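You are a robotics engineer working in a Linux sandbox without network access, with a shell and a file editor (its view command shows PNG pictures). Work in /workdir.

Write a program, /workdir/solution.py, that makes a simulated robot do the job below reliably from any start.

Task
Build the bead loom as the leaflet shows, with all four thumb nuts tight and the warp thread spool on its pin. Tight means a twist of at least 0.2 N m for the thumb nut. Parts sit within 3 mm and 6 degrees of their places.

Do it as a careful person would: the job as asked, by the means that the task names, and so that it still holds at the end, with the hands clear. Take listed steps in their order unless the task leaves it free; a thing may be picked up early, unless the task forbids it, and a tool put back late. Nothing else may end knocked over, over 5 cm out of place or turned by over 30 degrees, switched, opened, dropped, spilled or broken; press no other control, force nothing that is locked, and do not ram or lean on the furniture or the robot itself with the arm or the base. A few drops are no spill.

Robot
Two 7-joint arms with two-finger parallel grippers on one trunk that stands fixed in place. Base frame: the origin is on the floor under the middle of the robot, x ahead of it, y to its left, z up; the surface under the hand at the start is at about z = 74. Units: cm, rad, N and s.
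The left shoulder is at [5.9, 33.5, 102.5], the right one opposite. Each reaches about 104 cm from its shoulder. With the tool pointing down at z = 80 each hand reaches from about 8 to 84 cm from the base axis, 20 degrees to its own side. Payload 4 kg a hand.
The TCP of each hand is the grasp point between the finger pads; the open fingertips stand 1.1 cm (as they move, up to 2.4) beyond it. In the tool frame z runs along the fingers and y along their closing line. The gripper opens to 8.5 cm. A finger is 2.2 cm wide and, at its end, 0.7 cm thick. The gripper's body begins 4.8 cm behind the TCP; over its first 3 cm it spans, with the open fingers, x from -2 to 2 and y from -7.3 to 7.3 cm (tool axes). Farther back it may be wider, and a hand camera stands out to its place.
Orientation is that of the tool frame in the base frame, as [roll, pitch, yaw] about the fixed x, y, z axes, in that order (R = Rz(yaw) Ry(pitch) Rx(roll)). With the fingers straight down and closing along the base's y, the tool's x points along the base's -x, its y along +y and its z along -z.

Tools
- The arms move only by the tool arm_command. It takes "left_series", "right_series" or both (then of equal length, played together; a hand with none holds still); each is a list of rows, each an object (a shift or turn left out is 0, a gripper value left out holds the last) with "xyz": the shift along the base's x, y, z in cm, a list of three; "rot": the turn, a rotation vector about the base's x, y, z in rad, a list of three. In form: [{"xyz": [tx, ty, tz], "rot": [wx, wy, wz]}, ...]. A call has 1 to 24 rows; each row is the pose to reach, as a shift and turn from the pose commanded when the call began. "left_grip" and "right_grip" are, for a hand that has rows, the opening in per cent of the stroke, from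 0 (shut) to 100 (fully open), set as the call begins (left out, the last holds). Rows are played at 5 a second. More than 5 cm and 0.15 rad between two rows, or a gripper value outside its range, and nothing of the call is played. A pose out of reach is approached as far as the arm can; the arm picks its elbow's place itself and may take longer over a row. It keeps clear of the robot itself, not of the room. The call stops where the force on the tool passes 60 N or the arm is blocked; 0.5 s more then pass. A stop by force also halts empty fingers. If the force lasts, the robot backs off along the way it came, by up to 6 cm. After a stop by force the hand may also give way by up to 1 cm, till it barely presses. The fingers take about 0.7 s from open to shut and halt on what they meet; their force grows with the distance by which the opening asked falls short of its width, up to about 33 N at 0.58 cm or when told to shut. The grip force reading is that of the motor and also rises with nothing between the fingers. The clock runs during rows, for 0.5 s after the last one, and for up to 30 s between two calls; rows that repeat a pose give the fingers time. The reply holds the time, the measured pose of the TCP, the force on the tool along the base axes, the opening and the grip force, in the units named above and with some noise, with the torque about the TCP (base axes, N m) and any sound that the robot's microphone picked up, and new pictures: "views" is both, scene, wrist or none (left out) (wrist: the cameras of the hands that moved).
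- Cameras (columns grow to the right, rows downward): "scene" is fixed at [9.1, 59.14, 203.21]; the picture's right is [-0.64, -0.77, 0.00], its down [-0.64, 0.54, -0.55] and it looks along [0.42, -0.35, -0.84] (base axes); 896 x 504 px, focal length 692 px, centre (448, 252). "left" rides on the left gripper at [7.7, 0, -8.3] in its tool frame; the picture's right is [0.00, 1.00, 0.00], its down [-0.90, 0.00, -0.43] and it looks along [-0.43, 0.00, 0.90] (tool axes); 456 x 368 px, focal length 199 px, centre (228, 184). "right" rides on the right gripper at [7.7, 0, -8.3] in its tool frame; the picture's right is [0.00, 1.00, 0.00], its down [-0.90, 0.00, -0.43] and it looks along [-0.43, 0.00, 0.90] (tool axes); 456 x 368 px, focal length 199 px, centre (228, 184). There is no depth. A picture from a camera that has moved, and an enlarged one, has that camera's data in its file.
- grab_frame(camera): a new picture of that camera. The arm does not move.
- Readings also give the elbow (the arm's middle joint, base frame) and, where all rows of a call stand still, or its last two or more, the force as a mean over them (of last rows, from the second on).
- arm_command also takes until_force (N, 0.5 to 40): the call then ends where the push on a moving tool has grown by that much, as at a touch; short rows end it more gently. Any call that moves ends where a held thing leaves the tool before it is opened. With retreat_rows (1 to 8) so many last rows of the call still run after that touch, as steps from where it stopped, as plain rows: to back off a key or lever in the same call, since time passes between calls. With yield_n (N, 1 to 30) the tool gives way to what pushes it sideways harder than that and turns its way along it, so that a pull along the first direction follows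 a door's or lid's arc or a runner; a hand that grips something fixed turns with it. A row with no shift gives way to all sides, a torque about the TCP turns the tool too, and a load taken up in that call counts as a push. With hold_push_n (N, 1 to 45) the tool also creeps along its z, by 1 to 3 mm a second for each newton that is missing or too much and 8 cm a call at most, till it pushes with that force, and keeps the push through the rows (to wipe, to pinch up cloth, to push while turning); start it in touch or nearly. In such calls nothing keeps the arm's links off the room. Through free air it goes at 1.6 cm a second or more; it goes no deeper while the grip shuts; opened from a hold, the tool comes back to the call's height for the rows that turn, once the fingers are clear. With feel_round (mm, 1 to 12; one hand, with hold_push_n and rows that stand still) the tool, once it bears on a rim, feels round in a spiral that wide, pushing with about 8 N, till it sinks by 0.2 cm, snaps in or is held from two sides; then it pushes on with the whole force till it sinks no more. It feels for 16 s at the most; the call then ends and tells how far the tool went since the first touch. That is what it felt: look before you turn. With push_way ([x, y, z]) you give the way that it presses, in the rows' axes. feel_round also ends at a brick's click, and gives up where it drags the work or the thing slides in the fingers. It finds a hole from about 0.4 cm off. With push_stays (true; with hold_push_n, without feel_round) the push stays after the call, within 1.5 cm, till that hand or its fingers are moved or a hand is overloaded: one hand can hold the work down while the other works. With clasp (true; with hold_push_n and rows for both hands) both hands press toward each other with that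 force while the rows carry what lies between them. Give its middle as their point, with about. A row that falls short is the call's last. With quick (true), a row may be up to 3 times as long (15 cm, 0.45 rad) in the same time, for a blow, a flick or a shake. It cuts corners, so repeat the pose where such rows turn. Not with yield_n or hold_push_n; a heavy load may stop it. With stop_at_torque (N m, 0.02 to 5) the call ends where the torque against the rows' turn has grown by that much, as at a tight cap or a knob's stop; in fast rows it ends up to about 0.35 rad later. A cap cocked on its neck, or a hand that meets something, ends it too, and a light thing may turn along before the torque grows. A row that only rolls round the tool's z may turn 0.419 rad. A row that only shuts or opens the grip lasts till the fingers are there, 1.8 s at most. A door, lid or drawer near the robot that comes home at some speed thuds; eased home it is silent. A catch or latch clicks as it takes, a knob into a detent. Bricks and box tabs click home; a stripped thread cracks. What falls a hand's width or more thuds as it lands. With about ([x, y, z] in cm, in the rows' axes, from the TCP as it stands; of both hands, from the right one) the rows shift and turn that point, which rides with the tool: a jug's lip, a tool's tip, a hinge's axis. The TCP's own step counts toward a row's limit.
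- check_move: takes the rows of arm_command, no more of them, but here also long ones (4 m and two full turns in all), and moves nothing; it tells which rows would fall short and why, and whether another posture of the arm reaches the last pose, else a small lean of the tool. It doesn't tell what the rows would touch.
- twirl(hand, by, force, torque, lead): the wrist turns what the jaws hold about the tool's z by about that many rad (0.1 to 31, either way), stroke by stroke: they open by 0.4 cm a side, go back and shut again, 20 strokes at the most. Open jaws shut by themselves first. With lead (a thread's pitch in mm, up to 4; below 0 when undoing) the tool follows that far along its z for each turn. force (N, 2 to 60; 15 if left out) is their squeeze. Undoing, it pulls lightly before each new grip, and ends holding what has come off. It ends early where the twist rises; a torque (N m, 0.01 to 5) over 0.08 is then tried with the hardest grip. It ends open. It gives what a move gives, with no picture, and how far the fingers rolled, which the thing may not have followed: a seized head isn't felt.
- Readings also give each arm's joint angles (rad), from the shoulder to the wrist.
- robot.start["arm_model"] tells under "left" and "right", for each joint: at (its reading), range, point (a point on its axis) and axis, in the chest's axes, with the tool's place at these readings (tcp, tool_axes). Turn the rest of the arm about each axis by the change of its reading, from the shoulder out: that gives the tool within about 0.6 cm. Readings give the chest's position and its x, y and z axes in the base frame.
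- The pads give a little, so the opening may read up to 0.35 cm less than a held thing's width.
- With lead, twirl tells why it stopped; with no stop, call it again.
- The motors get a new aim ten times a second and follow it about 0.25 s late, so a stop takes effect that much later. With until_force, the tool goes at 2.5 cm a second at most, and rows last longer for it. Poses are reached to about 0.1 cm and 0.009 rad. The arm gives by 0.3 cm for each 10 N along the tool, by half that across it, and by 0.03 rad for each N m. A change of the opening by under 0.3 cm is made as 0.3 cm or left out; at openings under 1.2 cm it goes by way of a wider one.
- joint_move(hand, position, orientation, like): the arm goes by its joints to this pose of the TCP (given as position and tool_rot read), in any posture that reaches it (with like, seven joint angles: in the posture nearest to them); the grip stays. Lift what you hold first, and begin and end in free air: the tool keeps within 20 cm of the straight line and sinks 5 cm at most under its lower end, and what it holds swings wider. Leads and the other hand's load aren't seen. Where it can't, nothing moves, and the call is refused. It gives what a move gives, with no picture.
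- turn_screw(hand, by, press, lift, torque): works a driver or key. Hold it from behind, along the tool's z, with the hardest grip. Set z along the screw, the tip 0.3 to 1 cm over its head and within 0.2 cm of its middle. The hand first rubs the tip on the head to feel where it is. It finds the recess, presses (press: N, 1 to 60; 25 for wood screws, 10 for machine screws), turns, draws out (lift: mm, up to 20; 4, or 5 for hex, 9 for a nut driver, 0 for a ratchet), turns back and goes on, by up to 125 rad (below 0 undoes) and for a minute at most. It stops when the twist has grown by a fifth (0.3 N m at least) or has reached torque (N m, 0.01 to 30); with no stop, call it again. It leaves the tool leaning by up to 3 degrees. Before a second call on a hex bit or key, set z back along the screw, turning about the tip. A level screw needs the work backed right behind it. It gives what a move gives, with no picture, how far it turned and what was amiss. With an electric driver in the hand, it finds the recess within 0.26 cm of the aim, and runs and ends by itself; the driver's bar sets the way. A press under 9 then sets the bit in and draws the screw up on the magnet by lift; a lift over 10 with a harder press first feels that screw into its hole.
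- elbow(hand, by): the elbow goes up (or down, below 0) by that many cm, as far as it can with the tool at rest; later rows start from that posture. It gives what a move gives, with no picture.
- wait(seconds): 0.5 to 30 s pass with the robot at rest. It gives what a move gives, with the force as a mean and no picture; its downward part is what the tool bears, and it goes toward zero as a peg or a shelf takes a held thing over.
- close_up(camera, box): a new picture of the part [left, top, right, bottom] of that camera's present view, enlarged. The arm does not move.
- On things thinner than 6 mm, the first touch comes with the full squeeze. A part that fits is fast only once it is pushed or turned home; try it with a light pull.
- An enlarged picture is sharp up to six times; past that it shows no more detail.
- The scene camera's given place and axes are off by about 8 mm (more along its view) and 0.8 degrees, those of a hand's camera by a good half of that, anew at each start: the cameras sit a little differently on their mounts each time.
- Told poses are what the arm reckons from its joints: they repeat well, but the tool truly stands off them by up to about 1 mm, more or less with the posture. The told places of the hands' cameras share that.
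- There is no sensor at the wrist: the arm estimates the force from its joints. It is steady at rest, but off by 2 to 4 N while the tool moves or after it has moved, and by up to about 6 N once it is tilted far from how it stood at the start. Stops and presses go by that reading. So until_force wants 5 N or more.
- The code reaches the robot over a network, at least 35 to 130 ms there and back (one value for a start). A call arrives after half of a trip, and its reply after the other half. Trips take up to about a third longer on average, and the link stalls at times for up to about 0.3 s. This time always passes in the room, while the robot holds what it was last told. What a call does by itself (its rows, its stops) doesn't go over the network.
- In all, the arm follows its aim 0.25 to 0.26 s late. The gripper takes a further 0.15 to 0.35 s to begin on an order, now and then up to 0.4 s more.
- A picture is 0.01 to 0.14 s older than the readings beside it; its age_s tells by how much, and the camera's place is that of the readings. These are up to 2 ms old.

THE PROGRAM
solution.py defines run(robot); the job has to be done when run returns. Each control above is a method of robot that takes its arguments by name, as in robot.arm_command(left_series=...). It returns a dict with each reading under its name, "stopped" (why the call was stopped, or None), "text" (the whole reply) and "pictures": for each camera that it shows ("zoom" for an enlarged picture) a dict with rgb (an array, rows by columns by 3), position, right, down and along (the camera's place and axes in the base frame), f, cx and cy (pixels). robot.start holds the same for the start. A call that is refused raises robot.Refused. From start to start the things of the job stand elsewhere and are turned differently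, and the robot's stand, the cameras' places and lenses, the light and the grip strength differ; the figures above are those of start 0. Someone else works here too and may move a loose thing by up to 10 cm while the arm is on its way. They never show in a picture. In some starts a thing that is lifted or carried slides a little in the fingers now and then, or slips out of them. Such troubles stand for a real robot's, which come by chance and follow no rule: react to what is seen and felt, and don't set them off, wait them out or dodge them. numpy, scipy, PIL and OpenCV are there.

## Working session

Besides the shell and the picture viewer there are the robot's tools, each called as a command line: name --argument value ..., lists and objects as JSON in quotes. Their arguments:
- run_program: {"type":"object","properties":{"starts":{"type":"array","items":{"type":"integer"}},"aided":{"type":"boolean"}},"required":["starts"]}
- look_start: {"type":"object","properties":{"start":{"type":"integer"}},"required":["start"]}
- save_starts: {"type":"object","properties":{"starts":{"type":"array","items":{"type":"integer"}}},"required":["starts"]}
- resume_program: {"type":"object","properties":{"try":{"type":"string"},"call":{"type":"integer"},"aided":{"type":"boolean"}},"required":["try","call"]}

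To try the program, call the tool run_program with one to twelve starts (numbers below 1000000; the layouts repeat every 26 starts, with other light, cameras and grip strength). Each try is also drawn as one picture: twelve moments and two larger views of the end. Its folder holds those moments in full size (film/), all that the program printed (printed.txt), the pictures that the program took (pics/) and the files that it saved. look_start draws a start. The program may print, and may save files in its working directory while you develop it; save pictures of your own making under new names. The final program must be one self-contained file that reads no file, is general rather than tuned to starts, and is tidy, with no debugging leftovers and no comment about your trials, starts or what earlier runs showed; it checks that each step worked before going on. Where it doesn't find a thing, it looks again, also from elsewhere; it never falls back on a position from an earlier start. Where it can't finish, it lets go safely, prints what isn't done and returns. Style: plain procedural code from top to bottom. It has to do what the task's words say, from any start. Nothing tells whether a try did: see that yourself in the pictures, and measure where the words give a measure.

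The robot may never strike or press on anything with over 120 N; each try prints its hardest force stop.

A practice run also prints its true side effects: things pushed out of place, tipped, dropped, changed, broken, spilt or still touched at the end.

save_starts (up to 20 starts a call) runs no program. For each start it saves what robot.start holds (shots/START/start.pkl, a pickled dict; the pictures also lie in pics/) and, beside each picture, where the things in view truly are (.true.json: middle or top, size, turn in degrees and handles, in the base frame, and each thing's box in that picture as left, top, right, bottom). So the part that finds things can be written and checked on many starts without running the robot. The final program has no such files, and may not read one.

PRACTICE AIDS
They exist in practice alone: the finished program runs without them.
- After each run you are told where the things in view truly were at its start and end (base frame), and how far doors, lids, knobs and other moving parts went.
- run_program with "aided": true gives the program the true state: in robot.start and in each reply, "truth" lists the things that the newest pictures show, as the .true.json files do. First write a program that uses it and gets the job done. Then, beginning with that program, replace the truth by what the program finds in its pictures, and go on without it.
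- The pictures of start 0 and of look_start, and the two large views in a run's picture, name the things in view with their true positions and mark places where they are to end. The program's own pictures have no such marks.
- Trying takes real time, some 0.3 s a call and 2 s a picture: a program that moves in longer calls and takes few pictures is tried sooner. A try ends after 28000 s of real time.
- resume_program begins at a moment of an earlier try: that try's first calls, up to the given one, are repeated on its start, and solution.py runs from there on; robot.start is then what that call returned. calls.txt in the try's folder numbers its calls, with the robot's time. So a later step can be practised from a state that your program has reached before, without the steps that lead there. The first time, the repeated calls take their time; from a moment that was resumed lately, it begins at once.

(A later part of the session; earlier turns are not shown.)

```bash
cd /workdir; ls; ls src dev runs; wc -l src/*.py; cat src/a_shapes.py src/b_vision.py
```

```text
dev
pics
runs
shots
solution.py
src
start0
dev:
build.py
dv.py
e1.py
e2.py
e3.py
e4.py
e5.py
e6.py
fits.pkl
hook.py
lib0.py
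lib1.py
mont.py
t1.py
t10.py
t11.py
t12.py
t2.py
t3.py
t4.py
t5.py
t6.py
t7.py
t8.py
t9.py
util.py

runs:
003_start2
004_start9
005_start9
006_start9
007_start22
007_start4
007_start9
008_start1
008_start22
008_start6
009_start12
009_start13
009_start25
009_start3
009_start6
009_start8
010_start19
010_start2
010_start3
010_start9

src:
a_shapes.py
b_vision.py
c_find.py
d_move.py
e_plan.py
f_job.py
  195 src/a_shapes.py
  218 src/b_vision.py
  192 src/c_find.py
  180 src/d_move.py
  171 src/e_plan.py
  472 src/f_job.py
 1428 total
"""Builds the bead loom: sides, rollers, bridges, top rails, thumb nuts, spool.

Lengths are in cm and angles in rad. A pose is a 4 x 4 matrix in the robot's base frame.
The parts are found by fitting their outlines to the pictures of the hand cameras.
"""
from functools import lru_cache
from itertools import islice

import cv2
import numpy as np
from scipy.spatial.transform import Rotation

# ---------------------------------------------------------------- poses

UP = np.array([0.0, 0.0, 1.0])


def make_pose(position=(0, 0, 0), turn=(0, 0, 0)):
    """A pose from a position and a rotation vector."""
    pose = np.eye(4)
    pose[:3, :3] = Rotation.from_rotvec(np.array(turn, float)).as_matrix()
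    pose[:3, 3] = position
    return pose


def inverse(pose):
    return np.linalg.inv(pose)


def apply(pose, points):
    return np.asarray(points, float) @ pose[:3, :3].T + pose[:3, 3]


def turn_of(pose):
    return Rotation.from_matrix(pose[:3, :3]).as_rotvec()


def yaw_of(pose):
    return np.arctan2(pose[1, 0], pose[0, 0])


def shifted(pose, shift):
    return make_pose(shift) @ pose


def norm(vector):
    return np.linalg.norm(vector, axis=-1)


def wrap(angle, period=2 * np.pi):
    return (angle + period / 2) % period - period / 2


# ---------------------------------------------------------------- shapes

GREY, TEAL, YELLOW, BROWN, RED, HAND = range(6)


def prism(first, second, colour):
    """The convex solid between two rings of corners: its faces and points on its edges."""
    first, second = np.array(first, float), np.array(second, float)
    count = len(first)
    corners = np.vstack([first, second])
    centre = corners.mean(0)
    cap = np.cross(first[1] - first[0], first[2] - first[1])
    normals = np.vstack([np.cross(np.roll(first, -1, 0) - first, second - first), cap, cap])
    anchors = np.vstack([first, first[0], second[0]])
    normals *= (np.sign(((anchors - centre) * normals).sum(1)) / norm(normals))[:, None]
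    edges = []
    for i in range(count):
        j = (i + 1) % count
        for a, b, other in ((first[i], second[i], (i - 1) % count), (first[i], first[j], count),
                            (second[i], second[j], count + 1)):
            steps = max(1, round(norm(b - a) / 0.3))
            edges += [np.r_[a + (b - a) * (k + 0.5) / steps, (b - a) / norm(b - a), normals[i], normals[other], colour]
                      for k in range(steps)]
    return {"normals": normals, "offsets": (normals * anchors).sum(1), "corners": corners, "colour": colour,
            "centre": centre, "radius": norm(corners - centre).max(), "edges": np.array(edges)}


def block(xs, ys, zs, colour):
    ring = [(xs[0], ys[0]), (xs[1], ys[0]), (xs[1], ys[1]), (xs[0], ys[1])]
    return prism([(x, y, zs[0]) for x, y in ring], [(x, y, zs[1]) for x, y in ring], colour)


def post(x, y, zs, radii, colour, count=24):
    """An upright cone or cylinder."""
    angles = np.arange(count) * 2 * np.pi / count
    return prism(*[[(x + r * np.cos(a), y + r * np.sin(a), z) for a in angles] for z, r in zip(zs, radii)], colour)


def shaft(xs, radii, colour, count=24):
    """A cone or cylinder along the x axis."""
    angles = (np.arange(count) + 0.5) * 2 * np.pi / count
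    return prism(*[[(x, r * np.cos(a), r * np.sin(a)) for a in angles] for x, r in zip(xs, radii)], colour)


def rim(x, y, z, radius, colour, facing=1):
    """Points round the mouth of an upright hole, in the form of a solid's edge points."""
    angles = np.arange(20) * np.pi / 10
    return [np.r_[x + radius * np.cos(a), y + radius * np.sin(a), z, -np.sin(a), np.cos(a), 0,
                  0, 0, facing, -np.cos(a), -np.sin(a), 0, colour] for a in angles]


def make_shape(solids, rims=()):
    edges = np.vstack([solid["edges"] for solid in solids])
    rims = np.array(rims, float).reshape(-1, edges.shape[1])
    corners = np.vstack([solid["corners"] for solid in solids])
    centre = (corners.min(0) + corners.max(0)) / 2
    return {"solids": solids, "edges": np.vstack([edges, rims]), "corners": corners, "centre": centre,
            "radius": norm(corners - centre).max(), "is_rim": np.arange(len(edges) + len(rims)) >= len(edges)}


# The loom's frame: the origin is on the table amid the studs, x runs along the base, away from the pin.
STUD = 4.5
BASE_TOP = 1.8
STUD_TOP = 7.8
PIN_X = -18.0
PIN_TOP = 6.0
BRIDGE_X = 9.2
ROLLER_X = 12.5
STUDS = [(x, y) for y in (-STUD, STUD) for x in (-STUD, STUD)]

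# A part's frame: x runs along it, the origin is amid its underside (on the axis of a roller).
SHAPES = {
    "base": make_shape(
        [block((-21.1, 15.4), (-6.6, 6.6), (0.35, 1.75), BROWN),
         post(PIN_X, 0, (1.75, 5.5), (0.6, 0.6), YELLOW), post(PIN_X, 0, (5.5, PIN_TOP), (0.6, 0.42), YELLOW)]
        + [post(x, y, (1.75, STUD_TOP), (0.3, 0.3), GREY, 12) for x, y in STUDS]),
    "stud": make_shape([post(0, 0, (0, STUD_TOP), (0.3, 0.3), GREY, 12)]),
    "side": make_shape(
        [block((-14.5, 14.5), (-0.8, 0.8), (0, 2.75), YELLOW), block((-8.4, 8.4), (-0.8, 0.8), (2.75, 4), YELLOW)]
        + [block((s * a, s * b), (-0.8, 0.8), (2.75, z), YELLOW)
           for s in (-1, 1) for a, b, z in ((10.0, 12.0, 4), (12.0, 13.0, 3.12), (13.0, 14.5, 4))],
        [point for x in (-STUD, STUD) for point in rim(x, 0, 4, 0.35, YELLOW) + rim(x, 0, 0, 0.35, YELLOW, -1)]),
    "rail": make_shape(
        [block((-14.5, 14.5), (-0.8, 0.8), (0, 1.2), TEAL)],
        [point for x in (-STUD, STUD) for point in rim(x, 0, 1.2, 0.35, TEAL) + rim(x, 0, 0, 0.35, TEAL, -1)]),
    "roller": make_shape(
        [shaft((-3.5, 3.5), (1.2, 1.2), YELLOW), shaft((-5.6, 5.6), (0.4, 0.4), GREY, 8)]
        + [shaft((s * 5.6, s * 6.9), (1.28, 1.28), TEAL) for s in (-1, 1)]),
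    "bridge": make_shape(
        [block((-5.3, 5.3), (-0.7, 0.7), (0.05, 1.1), BROWN), block((-3.5, 3.5), (-0.7, 0.7), (1.1, 2.8), BROWN),
         block((-3.2, 3.2), (-0.3, 0.3), (2.8, 3.4), GREY)]),
    "nut": make_shape(
        [post(0, 0, (0, 0.55), (0.85, 0.85), YELLOW), post(0, 0, (0.55, 1.5), (1.27, 1.27), YELLOW),
         post(0, 0, (1.5, 1.6), (1.27, 1.2), YELLOW)]),
    "spool": make_shape(
        [post(0, 0, (0, 0.75), (1.85, 1.55), YELLOW), post(0, 0, (0.75, 4.1), (1.56, 1.6), RED),
         post(0, 0, (4.1, 4.6), (1.6, 1.05), RED), post(0, 0, (4.6, 5.0), (1.04, 1.04), YELLOW)]),
    # Its origin is amid the lower edge of the sheet, and x points to its back.
    "leaflet": make_shape([prism(*[[(0, y, 0), (15.3, y, 26.6), (19.7, y, 0)] for y in (-21, 21)], GREY)]),
}


def make_thing(kind, pose):
    return {"kind": kind, "shape": SHAPES[kind], "pose": pose}


def centre_of(thing):
    return apply(thing["pose"], thing["shape"]["centre"])


def without(things, *left_out):
    return [thing for thing in things if not any(thing is other for other in left_out)]


def tip_reach(width):
    """How far the fingertips stand beyond the TCP at this opening."""
    return 2.39 - 5.7 + np.sqrt(5.7 ** 2 - (width / 2 - 0.65) ** 2)


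@lru_cache(maxsize=None)
def hand_shape(width):
    """The fingers, the gripper's body, its camera and the wrist, in the tool frame."""
    half, tip = width / 2, tip_reach(width)

    def section(x, inner, outer, z, side):
        return [(-x, side * inner, z), (x, side * inner, z), (x, side * outer, z), (-x, side * outer, z)]

    solids = [block((-2, 2), (-4, 4), (-7.8, -5.2), HAND), post(0, 0, (-30, -7.8), (4.6, 3.9), HAND, 12),
              block((-5.8, -3), (-1.8, 1.8), (-12.5, -7), HAND), block((6, 10.5), (-1.8, 1.8), (-12, -7.2), HAND)]
    for s in (-1, 1):
        solids += [prism(section(0.7, half, half + 0.75, tip, s), section(1.1, half, half + 0.8, tip - 0.5, s), HAND),
                   prism(section(1.1, half, half + 0.8, tip - 0.5, s), section(1.1, half, half + 1.5, tip - 1.8, s), HAND),
                   prism(section(1.1, half, half + 1.5, tip - 1.8, s), section(1.2, half, half + 1.6, tip - 3.8, s), HAND),
                   prism(section(1.95, half + 0.3, half + 3.1, tip - 3.8, s),
                         section(1.95, 0.7, 6.1 + 0.14 * width, -7.5, s), HAND)]
    return make_shape(solids)


def hand_at(tool, width):
    return {"kind": "hand", "shape": hand_shape(round(float(width), 1)), "pose": tool}


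# ---------------------------------------------------------------- pictures

HANDS = ("left", "right")
CAMERA_TILT = 0.4452
NOMINAL_MOUNT = make_pose((7.68, 0, -8.285), (0, -CAMERA_TILT, 0)) @ make_pose(turn=(0, 0, np.pi / 2))

world = {}  # all that is known of the table, the things on it and the hands


def colour_cast(pictures):
    """Gains that make the grey table grey, from whole pictures of one camera."""
    pixels = np.vstack([cv2.blur(p["rgb"], (3, 3))[:200:2, ::2].reshape(-1, 3) for p in pictures]).astype(float)
    pixels = pixels[(pixels.min(1) > 60) & (pixels.max(1) < 248)]
    tints = np.log(pixels / pixels[:, 1:2])
    tint = np.zeros(3)
    for reach in (0.3, 0.15, 0.08, 0.05):
        near = norm(tints - tint) < reach
        if near.any():
            tint = np.median(tints[near], 0)
    return np.exp(-tint)


def colour_classes(rgb, gains):
    """The colour class of each pixel, by its hue and saturation."""
    smooth = cv2.GaussianBlur(rgb.astype(np.float32), (0, 0), 0.7)
    clipped = np.clip((smooth.min(2, keepdims=True) - 225) / 25, 0, 1)
    red, green, blue = np.moveaxis(smooth * (gains + (1 - gains) * clipped), 2, 0)
    hue = np.degrees(np.arctan2(green - blue, red - green))
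    strength = np.hypot(green - blue, red - green) / (smooth.max(2) + 25)
    light = smooth.mean(2)
    dark = light / np.percentile(light, 85)
    glint = (dark > 1.04) & (light > 1.12 * cv2.medianBlur(light.astype(np.uint8), 81))  # brass under a lamp
    classes = np.where(glint, YELLOW, np.where(dark < 0.4, HAND, GREY)).astype(np.uint8)
    classes[(np.abs(hue) > 140) & (strength > 0.14)] = TEAL
    classes[(hue > 35.5) & (hue < 115) & (strength > 0.13)] = YELLOW
    classes[(hue > 0) & (hue <= 35.5) & (strength > np.where(dark < 0.55, 0.06, 0.09))] = BROWN
    classes[(hue > -50) & (hue <= 4) & (strength > 0.3)] = RED
    return classes


def make_view(hand, picture, width):
    """A picture of a hand's camera, with the place of the tool at that moment."""
    camera = np.eye(4)
    axes = np.stack([picture["right"], picture["down"], picture["along"]], 1)
    camera[:3, :3] = Rotation.from_matrix(axes).as_matrix()
    camera[:3, 3] = picture["position"]
    rgb = np.asarray(picture["rgb"])
    return {"hand": hand, "tool": camera @ inverse(NOMINAL_MOUNT), "f": picture["f"],
            "centre": np.array([picture["cx"], picture["cy"]]), "rgb": rgb.astype(np.float32),
            "classes": colour_classes(rgb, world["gains"][hand]), "width": width, "carried": []}


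def camera_of(view):
    return view["tool"] @ world["mount"][view["hand"]]


def to_pixels(view, local):
    """Pixels of points that are given in the camera's frame."""
    return view["centre"] + view["f"] * local[..., :2] / np.maximum(local[..., 2:], 0.5)


def sample(image, pixels, mode=cv2.INTER_LINEAR):
    pixels = (pixels - 0.5).astype(np.float32)
    return cv2.remap(image, pixels[..., 0], pixels[..., 1], mode, borderMode=cv2.BORDER_REPLICATE)


def in_picture(view, pixels, margin):
    height, width = view["classes"].shape
    return ((pixels > margin) & (pixels < np.array([width, height]) - margin)).all(-1)


def first_hits(origin, rays, things):
    """For each ray, where it first meets one of the things (in ray lengths), and the colour there."""
    depth, colour = np.full(len(rays), np.inf), np.full(len(rays), -1)
    lengths = norm(rays)
    for thing in things:
        start, ways = apply(inverse(thing["pose"]), origin), rays @ thing["pose"][:3, :3]

        def passing(ball):
            to_centre = ball["centre"] - start
            return np.nonzero(to_centre @ to_centre - (ways @ to_centre / lengths) ** 2 < ball["radius"] ** 2)[0]

        for solid in thing["shape"]["solids"] if len(passing(thing["shape"])) else ():
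            near = passing(solid)
            if len(near) == 0:
                continue
            slope = ways[near] @ solid["normals"].T
            slope[np.abs(slope) < 1e-9] = 1e-9
            cross = (solid["offsets"] - solid["normals"] @ start) / slope
            enter, leave = np.where(slope < 0, cross, -np.inf).max(1), np.where(slope > 0, cross, np.inf).min(1)
            hit = (enter < leave) & (enter > 0) & (enter < depth[near])
            depth[near[hit]], colour[near[hit]] = enter[hit], solid["colour"]
    return depth, colour


def foreground(view):
    """The hand, and what it carried, as they show in its own camera's view."""
    hand = hand_at(view["tool"], view["width"])
    solids = hand["shape"]["solids"]
    return [dict(hand, shape=dict(hand["shape"], solids=solids[:1] + solids[4:]))] + view["carried"]


# ---------------------------------------------------------------- fitting outlines

def outline(view, thing, others):
    """The points of a thing's outline that should show in the view, with their outward normals in pixels."""
    camera = camera_of(view)
    to_camera = inverse(camera) @ thing["pose"]
    edges, is_rim = thing["shape"]["edges"], thing["shape"]["is_rim"]
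    to_eye = inverse(to_camera)[:3, 3] - edges[:, :3]
    facing = (edges[:, 6:9] * to_eye).sum(1) / norm(to_eye), (edges[:, 9:12] * to_eye).sum(1)
    local = apply(to_camera, edges[:, :3])
    keep = np.where(is_rim, facing[0] > 0.3, (facing[0] > 0) != (facing[1] > 0))
    keep &= (edges[:, 12] != GREY) & (local[:, 2] > 2) & in_picture(view, to_pixels(view, local), 4)
    edges, is_rim, local = edges[keep], is_rim[keep], local[keep]
    pixels = to_pixels(view, local)
    along = to_pixels(view, apply(to_camera, edges[:, :3] + 0.01 * edges[:, 3:6])) - pixels
    normal = along[:, ::-1] * (1, -1) / (norm(along)[:, None] + 1e-12)
    outward = edges[:, 9:12] + edges[:, 6:9] * ~is_rim[:, None]
    outward = to_pixels(view, apply(to_camera, edges[:, :3] + 0.01 * outward)) - pixels
    normal *= np.sign((normal * outward).sum(1))[:, None]
    keep = norm(along) * local[:, 2] / view["f"] > 0.003
    scene = [thing] + foreground(view) + without(others, thing)
    for offset in (3, -2):
        rays = np.c_[(pixels + offset * normal - view["centre"]) / view["f"], np.ones(len(pixels))]
        depth, colour = first_hits(camera[:3, 3], rays @ camera[:3, :3].T, scene)
        if offset > 0:
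            keep &= np.where(is_rim, colour == edges[:, 12], (colour != edges[:, 12]) & (depth > local[:, 2] - 0.3))
        else:
            keep &= colour == edges[:, 12]
    return {"points": edges[keep, :3], "pixels": pixels[keep], "normal": normal[keep], "colour": edges[keep, 12],
            "is_rim": is_rim[keep], "scale": view["f"] / local[keep, 2]}


def match_edges(view, line, reach):
    """Seeks the edge across each outline point, up to reach (cm) away. Gives its offset in pixels, or nan."""
    if len(line["points"]) == 0:
        return np.zeros(0)
    span = np.maximum(reach * line["scale"], 2.5)
    step = np.maximum(span / 20, 0.5)
    offsets = np.arange(-28, 29) * step[:, None]
    pixels = line["pixels"][:, None] + offsets[..., None] * line["normal"][:, None]
    rgb = sample(view["rgb"], pixels)
    own = (sample(view["classes"], pixels, cv2.INTER_NEAREST) == line["colour"][:, None]).astype(float)
    light = rgb.max(2)
    middle = np.arange(8, 49)
    inside = np.max([own[:, middle - k] for k in (2, 4, 6)], 0) * 0.5 + (own[:, middle - 4] + own[:, middle - 7]) / 4
    outside = 1 - (own[:, middle + 4] + own[:, middle + 5] + own[:, middle + 7]) / 3
    darker = light[:, middle + 3] < 0.75 * light[:, middle - 3]
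    outside = np.where(line["is_rim"][:, None], np.maximum(outside, darker), outside)
    change = norm(rgb[:, 2:] - rgb[:, :-2]) / np.sqrt(light[:, 1:-1] + 30)
    change = np.pad(change, ((0, 0), (1, 1)))
    peak = (change[:, middle] >= change[:, middle - 1]) & (change[:, middle] > change[:, middle + 1])
    valid = peak & (inside > 0.7) & (outside > 0.6) & (change[:, middle] > 0.4) & in_picture(view, pixels[:, middle], 2)
    valid &= np.abs(offsets[:, middle]) <= span[:, None]
    score = valid * change[:, middle] * inside * outside / (1 + (offsets[:, middle] / span[:, None]) ** 2)
    rows, best = np.arange(len(score)), middle[score.argmax(1)]
    before, top, after = (change[rows, best + k] for k in (-1, 0, 1))
    found = offsets[rows, best] + step * np.clip(0.5 * (before - after) / (before - 2 * top + after - 1e-9), -0.5, 0.5)
    return np.where(valid.any(1), found, np.nan)


def edge_terms(view, thing, line, target):
    """Distances (pixels) from outline points to their edges, and their slopes by the thing's and the camera's pose."""
    to_camera = inverse(camera_of(view)) @ thing["pose"]
    local = apply(to_camera, line["points"])
    pixels, normal = to_pixels(view, local), line["normal"]
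    slope = np.c_[normal * view["f"], -(normal * (pixels - view["centre"])).sum(1)] / local[:, 2:]
    own = slope @ to_camera[:3, :3]
    return (((target - pixels) * normal).sum(1), np.c_[own, np.cross(line["points"], own)],
            -np.c_[slope, np.cross(local, slope)])


def fit(views, things, freedom, others=(), reaches=(1.2, 0.6, 0.3, 0.15), mount_freedom=None):
    """Moves the things so that their outlines meet the edges in the views.

    freedom tells how far each may be off: in its own x, y, z, and about these axes.
    With mount_freedom, the camera's place on the hand is fitted along with them.
    Each thing gets "support", the share of its outline that each view shows, and "spread", how sure its pose is.
    """
    scene = list(things) + without(others, *things)
    hand = views[0]["hand"]
    priors = [inverse(thing["pose"]) for thing in things] + [inverse(world["mount"][hand])]
    limits = np.r_[np.tile(freedom, len(things)), mount_freedom if mount_freedom is not None else np.zeros(6)]
    stiffness = 1 / np.maximum(limits, 1e-5) ** 2
    for reach in reaches:
        matches = []
        for number, view in enumerate(views):
            for index, thing in enumerate(things):
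                line = outline(view, thing, scene)
                found = match_edges(view, line, reach)
                matches.append((number, index, line, line["pixels"] + found[:, None] * line["normal"]))
        for softness in (1, 0.5, 0.33, 0.25):
            drifts = [prior @ pose for prior, pose in zip(priors, [t["pose"] for t in things] + [world["mount"][hand]])]
            matrix = np.diag(stiffness)
            vector = -stiffness * np.concatenate([np.r_[drift[:3, 3], turn_of(drift)] for drift in drifts])
            tally = np.zeros((len(things), 2, len(views)))
            for number, index, line, target in matches:
                miss, by_thing, by_camera = edge_terms(views[number], things[index], line, target)
                found = np.isfinite(miss)
                miss = np.nan_to_num(miss)
                noise = np.hypot(1.0, 0.07 * line["scale"])
                weight = found / noise ** 2 / (1 + (miss / np.maximum(softness * reach * line["scale"], 0.7)) ** 2) ** 2
                slopes = np.c_[by_thing, by_camera]
                slots = np.r_[6 * index:6 * index + 6, len(limits) - 6:len(limits)]
                matrix[np.ix_(slots, slots)] += slopes.T @ (slopes * weight[:, None])
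                vector[slots] += slopes.T @ (weight * miss)
                tally[index, :, number] = (found & (np.abs(miss) < 1 + 0.1 * line["scale"])).sum(), len(miss)
            steps = np.linalg.solve(matrix, vector).reshape(-1, 6)
            for thing, step in zip(things, steps):
                thing["pose"] = thing["pose"] @ make_pose(step[:3], step[3:])
            if mount_freedom is not None:
                world["mount"][hand] = world["mount"][hand] @ make_pose(steps[-1, :3], steps[-1, 3:])
    spreads = np.sqrt(np.diag(np.linalg.inv(matrix))).reshape(-1, 6)
    for thing, (met, expected), spread in zip(things, tally, spreads):
        thing.update(support=met / (expected + 3), spread=spread)
```

```bash
cd /workdir; cat src/c_find.py src/d_move.py
```

```text
# ---------------------------------------------------------------- finding things

CELL = 0.25
GRID = np.stack(np.meshgrid(np.arange(15, 115, CELL), np.arange(-75, 80, CELL), indexing="ij"), -1)
SLICE = 0.9  # things are sought by their cross-section this high over the table
ON_TABLE = (2, 2, 0.03, 0.002, 0.002, 0.3)
COUNTS = {"base": 1, "side": 2, "rail": 2, "roller": 2, "bridge": 2, "spool": 1, "nut": 4}


def resting(kind, turn=(0, 0, 0)):
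    """The pose of a part that lies on the table, turned like this, with its middle over the origin."""
    pose = make_pose(turn=turn)
    corners = apply(pose, SHAPES[kind]["corners"])
    lowest = 0 if kind == "base" else corners[:, 2].min()
    return shifted(pose, np.r_[-apply(pose, SHAPES[kind]["centre"])[:2], world["table"] - lowest])


def covered(view, things):
    """The pixels of the view that these things take up."""
    mask = np.zeros(view["classes"].shape, np.uint8)
    for thing in things:
        to_camera = inverse(camera_of(view)) @ thing["pose"]
        for solid in thing["shape"]["solids"]:
            local = apply(to_camera, solid["corners"])
            if local[:, 2].max() > 1:
                cv2.fillConvexPoly(mask, cv2.convexHull(to_pixels(view, local).astype(np.int32)), 1)
    return cv2.dilate(mask, np.ones((5, 5)))


def colour_shares(views, known, height=SLICE):
    """For each colour, a map of the table: the share of the views that show it there. Known things are left out."""
    points = np.dstack([GRID, np.full(GRID.shape[:2], world["table"] + height)])
    sums = np.zeros((HAND, *GRID.shape[:2]), np.float32)
    for view in views:
        local = apply(inverse(camera_of(view)), points)
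        pixels = to_pixels(view, local)
        classes = np.where(covered(view, known + foreground(view)), HAND, view["classes"]).astype(np.uint8)
        classes = sample(classes, pixels, cv2.INTER_NEAREST)
        weight = (in_picture(view, pixels, 1) & (local[..., 2] > 2)) * (40 / norm(local)) ** 3
        for colour in range(HAND):
            sums[colour] += weight * (classes == colour)
    return sums / (sums.sum(0) + 0.03)


def likely_poses(shares, kind, rest, count):
    """The poses at which the part's cross-section best suits the colour maps."""
    shape = SHAPES[kind]
    half = int((shape["radius"] + 2) / CELL)
    flat = np.stack(np.meshgrid(*[np.arange(-half, half + 1) * CELL] * 2, indexing="ij"), -1)
    points = np.dstack([flat, np.full(flat.shape[:2], world["table"] + SLICE)])
    is_round = kind in ("nut", "spool") and abs(rest[2, 2]) > 0.9
    yaws = [0.0] if is_round else np.linspace(0, np.pi, int(3 * shape["radius"]) + 6, endpoint=False)
    scores = []
    for yaw in yaws:
        local = apply(inverse(make_pose(turn=yaw * UP) @ rest), points)
        section = np.full(flat.shape[:2], GREY)
        for solid in shape["solids"]:
            section[(local @ solid["normals"].T <= solid["offsets"]).all(-1)] = solid["colour"]
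        gaps = cv2.distanceTransform((section == GREY).astype(np.uint8), cv2.DIST_L2, 3) * CELL
        ring = (gaps > 0.6) & (gaps < 1.7)
        colours = [colour for colour in np.unique(section) if colour != GREY]
        scores.append(np.mean([cv2.filter2D(shares[c], -1, (section == c) / (section == c).sum() - ring / ring.sum())
                               for c in colours], 0))
    best, turns = np.max(scores, 0), np.argmax(scores, 0)
    peaks = np.argwhere((best == cv2.dilate(best, np.ones((7, 7)))) & (best > 0.12) & world["top"])
    peaks = sorted(map(tuple, peaks), key=lambda peak: -best[peak])[:count]
    return [make_pose((*GRID[peak], 0), yaws[turns[peak]] * UP) @ rest for peak in peaks]


def colour_match(views, thing, others):
    """The share of the thing's visible parts that show their proper colour, or None if it is out of sight."""
    solids = [solid for solid in thing["shape"]["solids"] if solid["colour"] != GREY]
    points = apply(thing["pose"], np.vstack([0.7 * solid["edges"][::3, :3] + 0.3 * solid["centre"] for solid in solids]))
    tally = np.zeros((HAND + 1, 2))
    for view in views:
        camera = camera_of(view)
        local = apply(inverse(camera), points)
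        pixels, rays = to_pixels(view, local), points - camera[:3, 3]
        depth, colour = first_hits(camera[:3, 3], rays, [thing])
        screen = first_hits(camera[:3, 3], rays, without(others, thing) + foreground(view))[0]
        seen = in_picture(view, pixels, 2) & (local[:, 2] > 2) & (depth < screen) & (colour > GREY)
        agrees = sample(view["classes"], pixels[None], cv2.INTER_NEAREST)[0] == colour
        np.add.at(tally, colour[seen], np.c_[agrees, np.ones(len(seen))][seen])
    tally = tally[tally[:, 1] > 8]
    return (tally[:, 0] / tally[:, 1]).mean() if len(tally) else None


def best_views(views, thing, count=4):
    """The views that show the thing from nearest by and most of it."""
    def worth(view):
        local = apply(inverse(camera_of(view)) @ thing["pose"], thing["shape"]["edges"][::20, :3])
        return np.mean((in_picture(view, to_pixels(view, local), 4) & (local[:, 2] > 2)) / norm(local))

    return sorted(views, key=worth, reverse=True)[:count]


def confirm(views, thing, others, freedom=ON_TABLE, reaches=(1.2, 0.6, 0.3, 0.15)):
    """Fits one thing to the views. Gives how well the better half of them bears it out, from 0 to 1."""
    views = best_views(views, thing)
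    fit(views, [thing], freedom, others, reaches)
    scores = [support * (colour_match([view], thing, others) or 0) ** 0.5 for view, support in zip(views, thing["support"])]
    thing["score"] = np.mean(sorted(scores)[len(scores) // 2:])
    return thing["score"]


def find_base(views, known):
    """The base, the right way round: the pin is nearer to one end."""
    poses = likely_poses(colour_shares(views, known, 1.5), "base", resting("base"), 2)
    guesses = [make_thing("base", pose) for pose in poses]
    guesses += [make_thing("base", pose @ make_pose(SHAPES["base"]["centre"] * (2, 0, 0), np.pi * UP)) for pose in poses]
    guesses = [guess for guess in guesses if confirm(views, guess, known, reaches=(2.0, 1.2, 0.6, 0.3)) > 0.25]
    return max(guesses, key=lambda guess: guess["score"] * colour_match(views, guess, known), default=None)


def find_part(views, kind, known):
    """A part of this kind that stands on the table and isn't known yet, or None."""
    guesses = [make_thing(kind, pose) for pose in likely_poses(colour_shares(views, known), kind, resting(kind), 4)]
    guesses = [guess for guess in guesses
               if confirm(views, guess, known) > 0.45 and all(gap(guess, thing) > -0.3 for thing in known)]
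    return max(guesses, key=lambda guess: guess["score"], default=None)


def find_leaflet(views, known):
    """The leaflet, by the two dark pictures at the foot of its white sheet, or None."""
    def patch(across, up):
        return np.array([(0.5 * h, w, 0.866 * h) for w in across for h in up])

    ink = np.vstack([patch(np.linspace(-18.6, -1.5, 10), (2.2, 5, 7.9)), patch((8, 10, 12, 14), (4.5, 6.5))])
    paper = np.vstack([patch(np.linspace(-19, 19, 14), [0.9]), patch(np.linspace(-19, -11, 4), [9.3]),
                       patch((-20, 0, 1.5, 19), (3, 5, 7))])
    best, score = np.array([85.0, 5.0, 0.0]), 0
    for spans, counts in (((30, 35, 0.45), (61, 71, 9)), ((1.5, 1.5, 0.1), (11, 11, 11))):
        tries = best + np.stack(np.meshgrid(*[np.linspace(-s, s, n) for s, n in zip(spans, counts)]), -1).reshape(-1, 3)
        marks = np.vstack([ink, paper])
        flat = (tries[:, 0] + 1j * tries[:, 1])[:, None] + np.exp(1j * tries[:, 2:]) * (marks[:, 0] + 1j * marks[:, 1])
        points = np.dstack([flat.real, flat.imag, np.broadcast_to(world["table"] + marks[:, 2], flat.shape)])
        inked, seen = np.zeros((2, *flat.shape), np.float32)
        for view in views:
            local = apply(inverse(camera_of(view)), points)
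            pixels = to_pixels(view, local)
            shade = view["rgb"].mean(2) < 0.6 * np.percentile(view["rgb"].mean(2), 85)
            shade = np.where(covered(view, known + foreground(view)), -1, shade)
            shade = shade[pixels[..., 1].astype(int).clip(0, len(shade) - 1),
                          pixels[..., 0].astype(int).clip(0, shade.shape[1] - 1)]
            shows = in_picture(view, pixels, 1) & (local[..., 2] > 2) & (shade >= 0)
            inked += shows * shade
            seen += shows
        scores = (inked / (seen + 0.5))[:, :len(ink)].mean(1) - ((inked + 0.5) / (seen + 0.5))[:, len(ink):].mean(1)
        best, score = tries[scores.argmax()], scores.max()
    print('leaflet', round(float(score), 2))  #D
    return make_thing("leaflet", make_pose((*best[:2], world["table"]), best[2] * UP)) if score > 0.2 else None


def table_top(views, base):
    """The cells of the map that belong to the table: the grey ground round the base."""
    def square(size):
        return np.ones((int(size / CELL),) * 2, np.uint8)

    grey = cv2.morphologyEx((colour_shares(views, [], 0)[GREY] > 0.7).astype(np.uint8), cv2.MORPH_OPEN, square(3))
    labels = cv2.connectedComponents(cv2.morphologyEx(grey, cv2.MORPH_CLOSE, square(25)))[1]
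    return labels == labels[cell_of(centre_of(base))]


def cell_of(points):
    cells = np.round((np.asarray(points)[..., :2] - GRID[0, 0]) / CELL).astype(int).clip(0, np.array(GRID.shape[:2]) - 1)
    return cells[..., 0], cells[..., 1]


def gap(first, second, limit=3.0):
    """The distance between two things (below 0 where they overlap), or limit if it is more."""
    if norm(centre_of(first) - centre_of(second)) > first["shape"]["radius"] + second["shape"]["radius"] + limit:
        return limit
    least = limit
    for one, other in ((first, second), (second, first)):
        points = np.vstack([one["shape"]["edges"][:, :3], [solid["centre"] for solid in one["shape"]["solids"]]])
        points = apply(inverse(other["pose"]) @ one["pose"], points)
        points = points[norm(points - other["shape"]["centre"]) < other["shape"]["radius"] + limit]
        for solid in other["shape"]["solids"] if len(points) else ():
            near = points[norm(points - solid["centre"]) < solid["radius"] + least]
            if len(near):
                least = min(least, (near @ solid["normals"].T - solid["offsets"]).max(1).min())
    return least


def calibrate(views, things, reaches):
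    """Fits the things and each camera's place on its hand together."""
    for hand in HANDS:
        own = [view for view in views if view["hand"] == hand]
        if own:
            fit(own, things, ON_TABLE, reaches=reaches, mount_freedom=(0.6, 0.6, 0.6, 0.012, 0.012, 0.012))


# ---------------------------------------------------------------- moving the arms

SIGN = {"left": 1, "right": -1}
SHOULDERS = {hand: np.array([6, 33 * SIGN[hand], 102.5]) for hand in HANDS}
WRIST = 31  # from the wrist to the TCP
REACH = 72.4  # from the shoulder to the wrist
STROKE = 8.52
CARRY = 10.4  # over the table, clear of all that stands on it but the leaflet

arms = {hand: {} for hand in HANDS}  # for each: the measured and the commanded pose, the opening, what it holds


class Trouble(Exception):
    """A step didn't work out."""


def note(reply):
    for hand, arm in arms.items():
        if hand + "_position" in reply:
            arm["tool"] = make_pose(reply[hand + "_position"], Rotation.from_euler("xyz", reply[hand + "_tool_rot"]).as_rotvec())
            arm["width"] = reply[hand + "_width"]
            arm["roll"] = -SIGN[hand] * reply[hand + "_joint angles"][6]
    return reply


def tool_pose(position, heading, lean=(0, 0, 0)):
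    """The tool pointing down with its camera toward heading, then leant by a level rotation vector."""
    return make_pose(position, lean) @ make_pose(turn=heading * UP) @ make_pose(turn=(np.pi, 0, 0))


def tilted(position, heading, tilt):
    """The tool with its fingers swung toward the camera's side by tilt."""
    return tool_pose(position, heading, tilt * np.array([np.sin(heading), -np.cos(heading), 0]))


def heading_and_lean(tool, near):
    axis = np.array([tool[1, 2], -tool[0, 2], 0])
    lean = axis * np.arctan2(norm(axis), -tool[2, 2]) / (norm(axis) + 1e-12)
    return near + wrap(yaw_of(make_pose(turn=-lean) @ tool) - near), lean


def wrist_of(hand, tool):
    return tool[:3, 3] - WRIST * tool[:3, 2] - SHOULDERS[hand]


def bearing(hand, tool):
    wrist = wrist_of(hand, tool)
    return np.arctan2(wrist[1], wrist[0])


def strain(hand, tool, reach=REACH):
    """How awkward this pose is for the arm: 0 if easy, inf if out of its reach."""
    wrist = wrist_of(hand, tool)
    if norm(wrist) > reach or norm(wrist[:2]) < 20 or SIGN[hand] * wrist[1] < -58:
        return np.inf
    roll = abs(heading_and_lean(tool, bearing(hand, tool))[0] - bearing(hand, tool))
    if roll > 2.7:
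        return np.inf
    return (0.4 * max(norm(wrist) - 68, 0) + 0.15 * max(40 - norm(wrist[:2]), 0) + 2 * max(roll - 1.9, 0) + 0.1 * roll
            + 0.05 * max(-SIGN[hand] * wrist[1] - 35, 0))


def between(hand, start, goal, pace=4.0):
    """The poses of a straight move. The wrist rolls the way that keeps it off its stops."""
    roll = arms[hand]["roll"] if start is arms[hand]["aim"] else 0
    first, first_lean = heading_and_lean(start, bearing(hand, start) + roll)
    hardly_turns = norm(turn_of(goal @ inverse(start))) < 0.1 and norm(goal[:2, 3] - start[:2, 3]) < 3
    last, last_lean = heading_and_lean(goal, first if hardly_turns else bearing(hand, goal))
    shift = goal[:3, 3] - start[:3, 3]
    count = int(max(norm(shift) / pace, (abs(last - first) + norm(last_lean - first_lean)) / 0.14)) + 1
    return [tool_pose(start[:3, 3] + t * shift, first + t * (last - first), first_lean + t * (last_lean - first_lean))
            for t in np.arange(1, count + 1) / count]


def play(hand, poses, **options):
    """Plays the poses as one call and keeps track of the commanded pose."""
    arm = arms[hand]
    start, goal = arm["aim"], poses[-1]
    rows = [{"xyz": (pose[:3, 3] - start[:3, 3]).tolist(), "rot": turn_of(pose @ inverse(start)).tolist()} for pose in poses]
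    reply = note(world["robot"].arm_command(**{hand + "_series": rows}, **options))
    way, got = goal[:3, 3] - start[:3, 3], arm["tool"][:3, 3] - start[:3, 3]
    if reply["stopped"] and norm(way) > 0:
        goal = shifted(start, way * (got @ way) / (way @ way))
    miss = inverse(goal) @ arm["tool"]
    arm["aim"] = goal if norm(miss[:3, 3]) < 0.45 and norm(turn_of(miss)) < 0.04 else arm["tool"]
    return reply


def go(hand, goal, pace=4.0, **options):
    """Moves the tool straight to the goal. False if it was stopped or fell short."""
    arm = arms[hand]
    for _ in range(2):
        poses = between(hand, arm["aim"], goal, pace)
        for first in range(0, len(poses), 20):
            reply = play(hand, poses[first:first + 20], **options)
            if reply["stopped"]:
                if 'until_force' not in options: print('   stopped', hand, goal[:3, 3], reply['stopped'])  #D
                return False
        miss = inverse(goal) @ arm["tool"]
        if norm(miss[:3, 3]) < 0.45 and norm(turn_of(miss)) < 0.04:
            if not options:  # in free air, the mean of the readings tells best where the commanded pose is
                arm["aim"] = goal @ make_pose(0.2 * miss[:3, 3], 0.2 * turn_of(miss))
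            return True
        print('   short', hand, goal[:3, 3], miss[:3, 3], turn_of(miss), reply[hand + '_joint angles'])  #D
    return False


def must_go(hand, goal, pace=4.0):
    if not go(hand, goal, pace):
        raise Trouble(f"the {hand} arm didn't get to where it was sent")


def set_opening(hand, width):
    play(hand, [arms[hand]["aim"]], **{hand + "_grip": float(np.clip(100 * width / STROKE, 0, 100))})


def look(hand):
    """A view from the hand's camera, once the arm has come to rest."""
    reply = play(hand, [arms[hand]["aim"]], views="wrist")
    return make_view(hand, reply["pictures"][hand], arms[hand]["width"])


def all_things():
    """What stands on the table, as far as known."""
    return [world["base"]] + world["fitted"] + world["loose"] + world["fixtures"]


def moving_things(hand, tool):
    """The hand, and what it holds, with the tool at this pose."""
    arm = arms[hand]
    return [hand_at(tool, arm["width"])] + ([make_thing(arm["held"]["kind"], tool @ arm["in_hand"])] if arm["held"] else [])


def lowest(things):
    """How high over the table the lowest corner of these things is."""
    return min(apply(thing["pose"], thing["shape"]["corners"])[:, 2].min() for thing in things) - world["table"]


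def clearance(things, obstacles, limit=3.0):
    return min([gap(thing, obstacle, limit) for thing in things for obstacle in obstacles], default=limit)


def rise(hand):
    """Lifts the hand straight up to where it can travel."""
    aim = arms[hand]["aim"]
    short = CARRY - lowest(moving_things(hand, aim))
    if short > 0.3:
        go(hand, shifted(aim, short * UP), 2.0)


def travel(hand, goal):
    """Takes the hand to the goal above the parts, round the leaflet if need be."""
    rise(hand)
    start = arms[hand]["aim"]
    room = min([2.5] + [clearance(moving_things(hand, end), world["fixtures"]) - 0.3 for end in (start, goal)])
    routes = [[start, goal]] + [[start, shifted(start, shift), shifted(goal, shift), goal]
                                for up in (0, 5, 12, 20) for back in (4, 8, 14, 22) for shift in [(-back, 0, up)]]
    for route in routes:
        poses = [pose for first, last in zip(route, route[1:]) for pose in between(hand, first, last, 3.0)]
        if all(norm(wrist_of(hand, pose)) < REACH + 0.8 and lowest(moving_things(hand, pose)) > CARRY - 1.5
               and clearance(moving_things(hand, pose), world["fixtures"]) >= room for pose in poses):
            if len(route) > 2: print('   detour', route[1][:3, 3] - start[:3, 3])  #D
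            for pose in route[1:]:
                must_go(hand, pose)
            return
    raise Trouble("there is no free way for the hand")


def park(hand):
    if not arms[hand]["parked"]:
        travel(hand, tilted((50, 44 * SIGN[hand], world["table"] + 28), 0, 0.1))
        arms[hand]["parked"] = True


def take_turn(hand):
    """Gets the other hand out of this one's way."""
    park("left" if hand == "right" else "right")
    arms[hand]["parked"] = False
```

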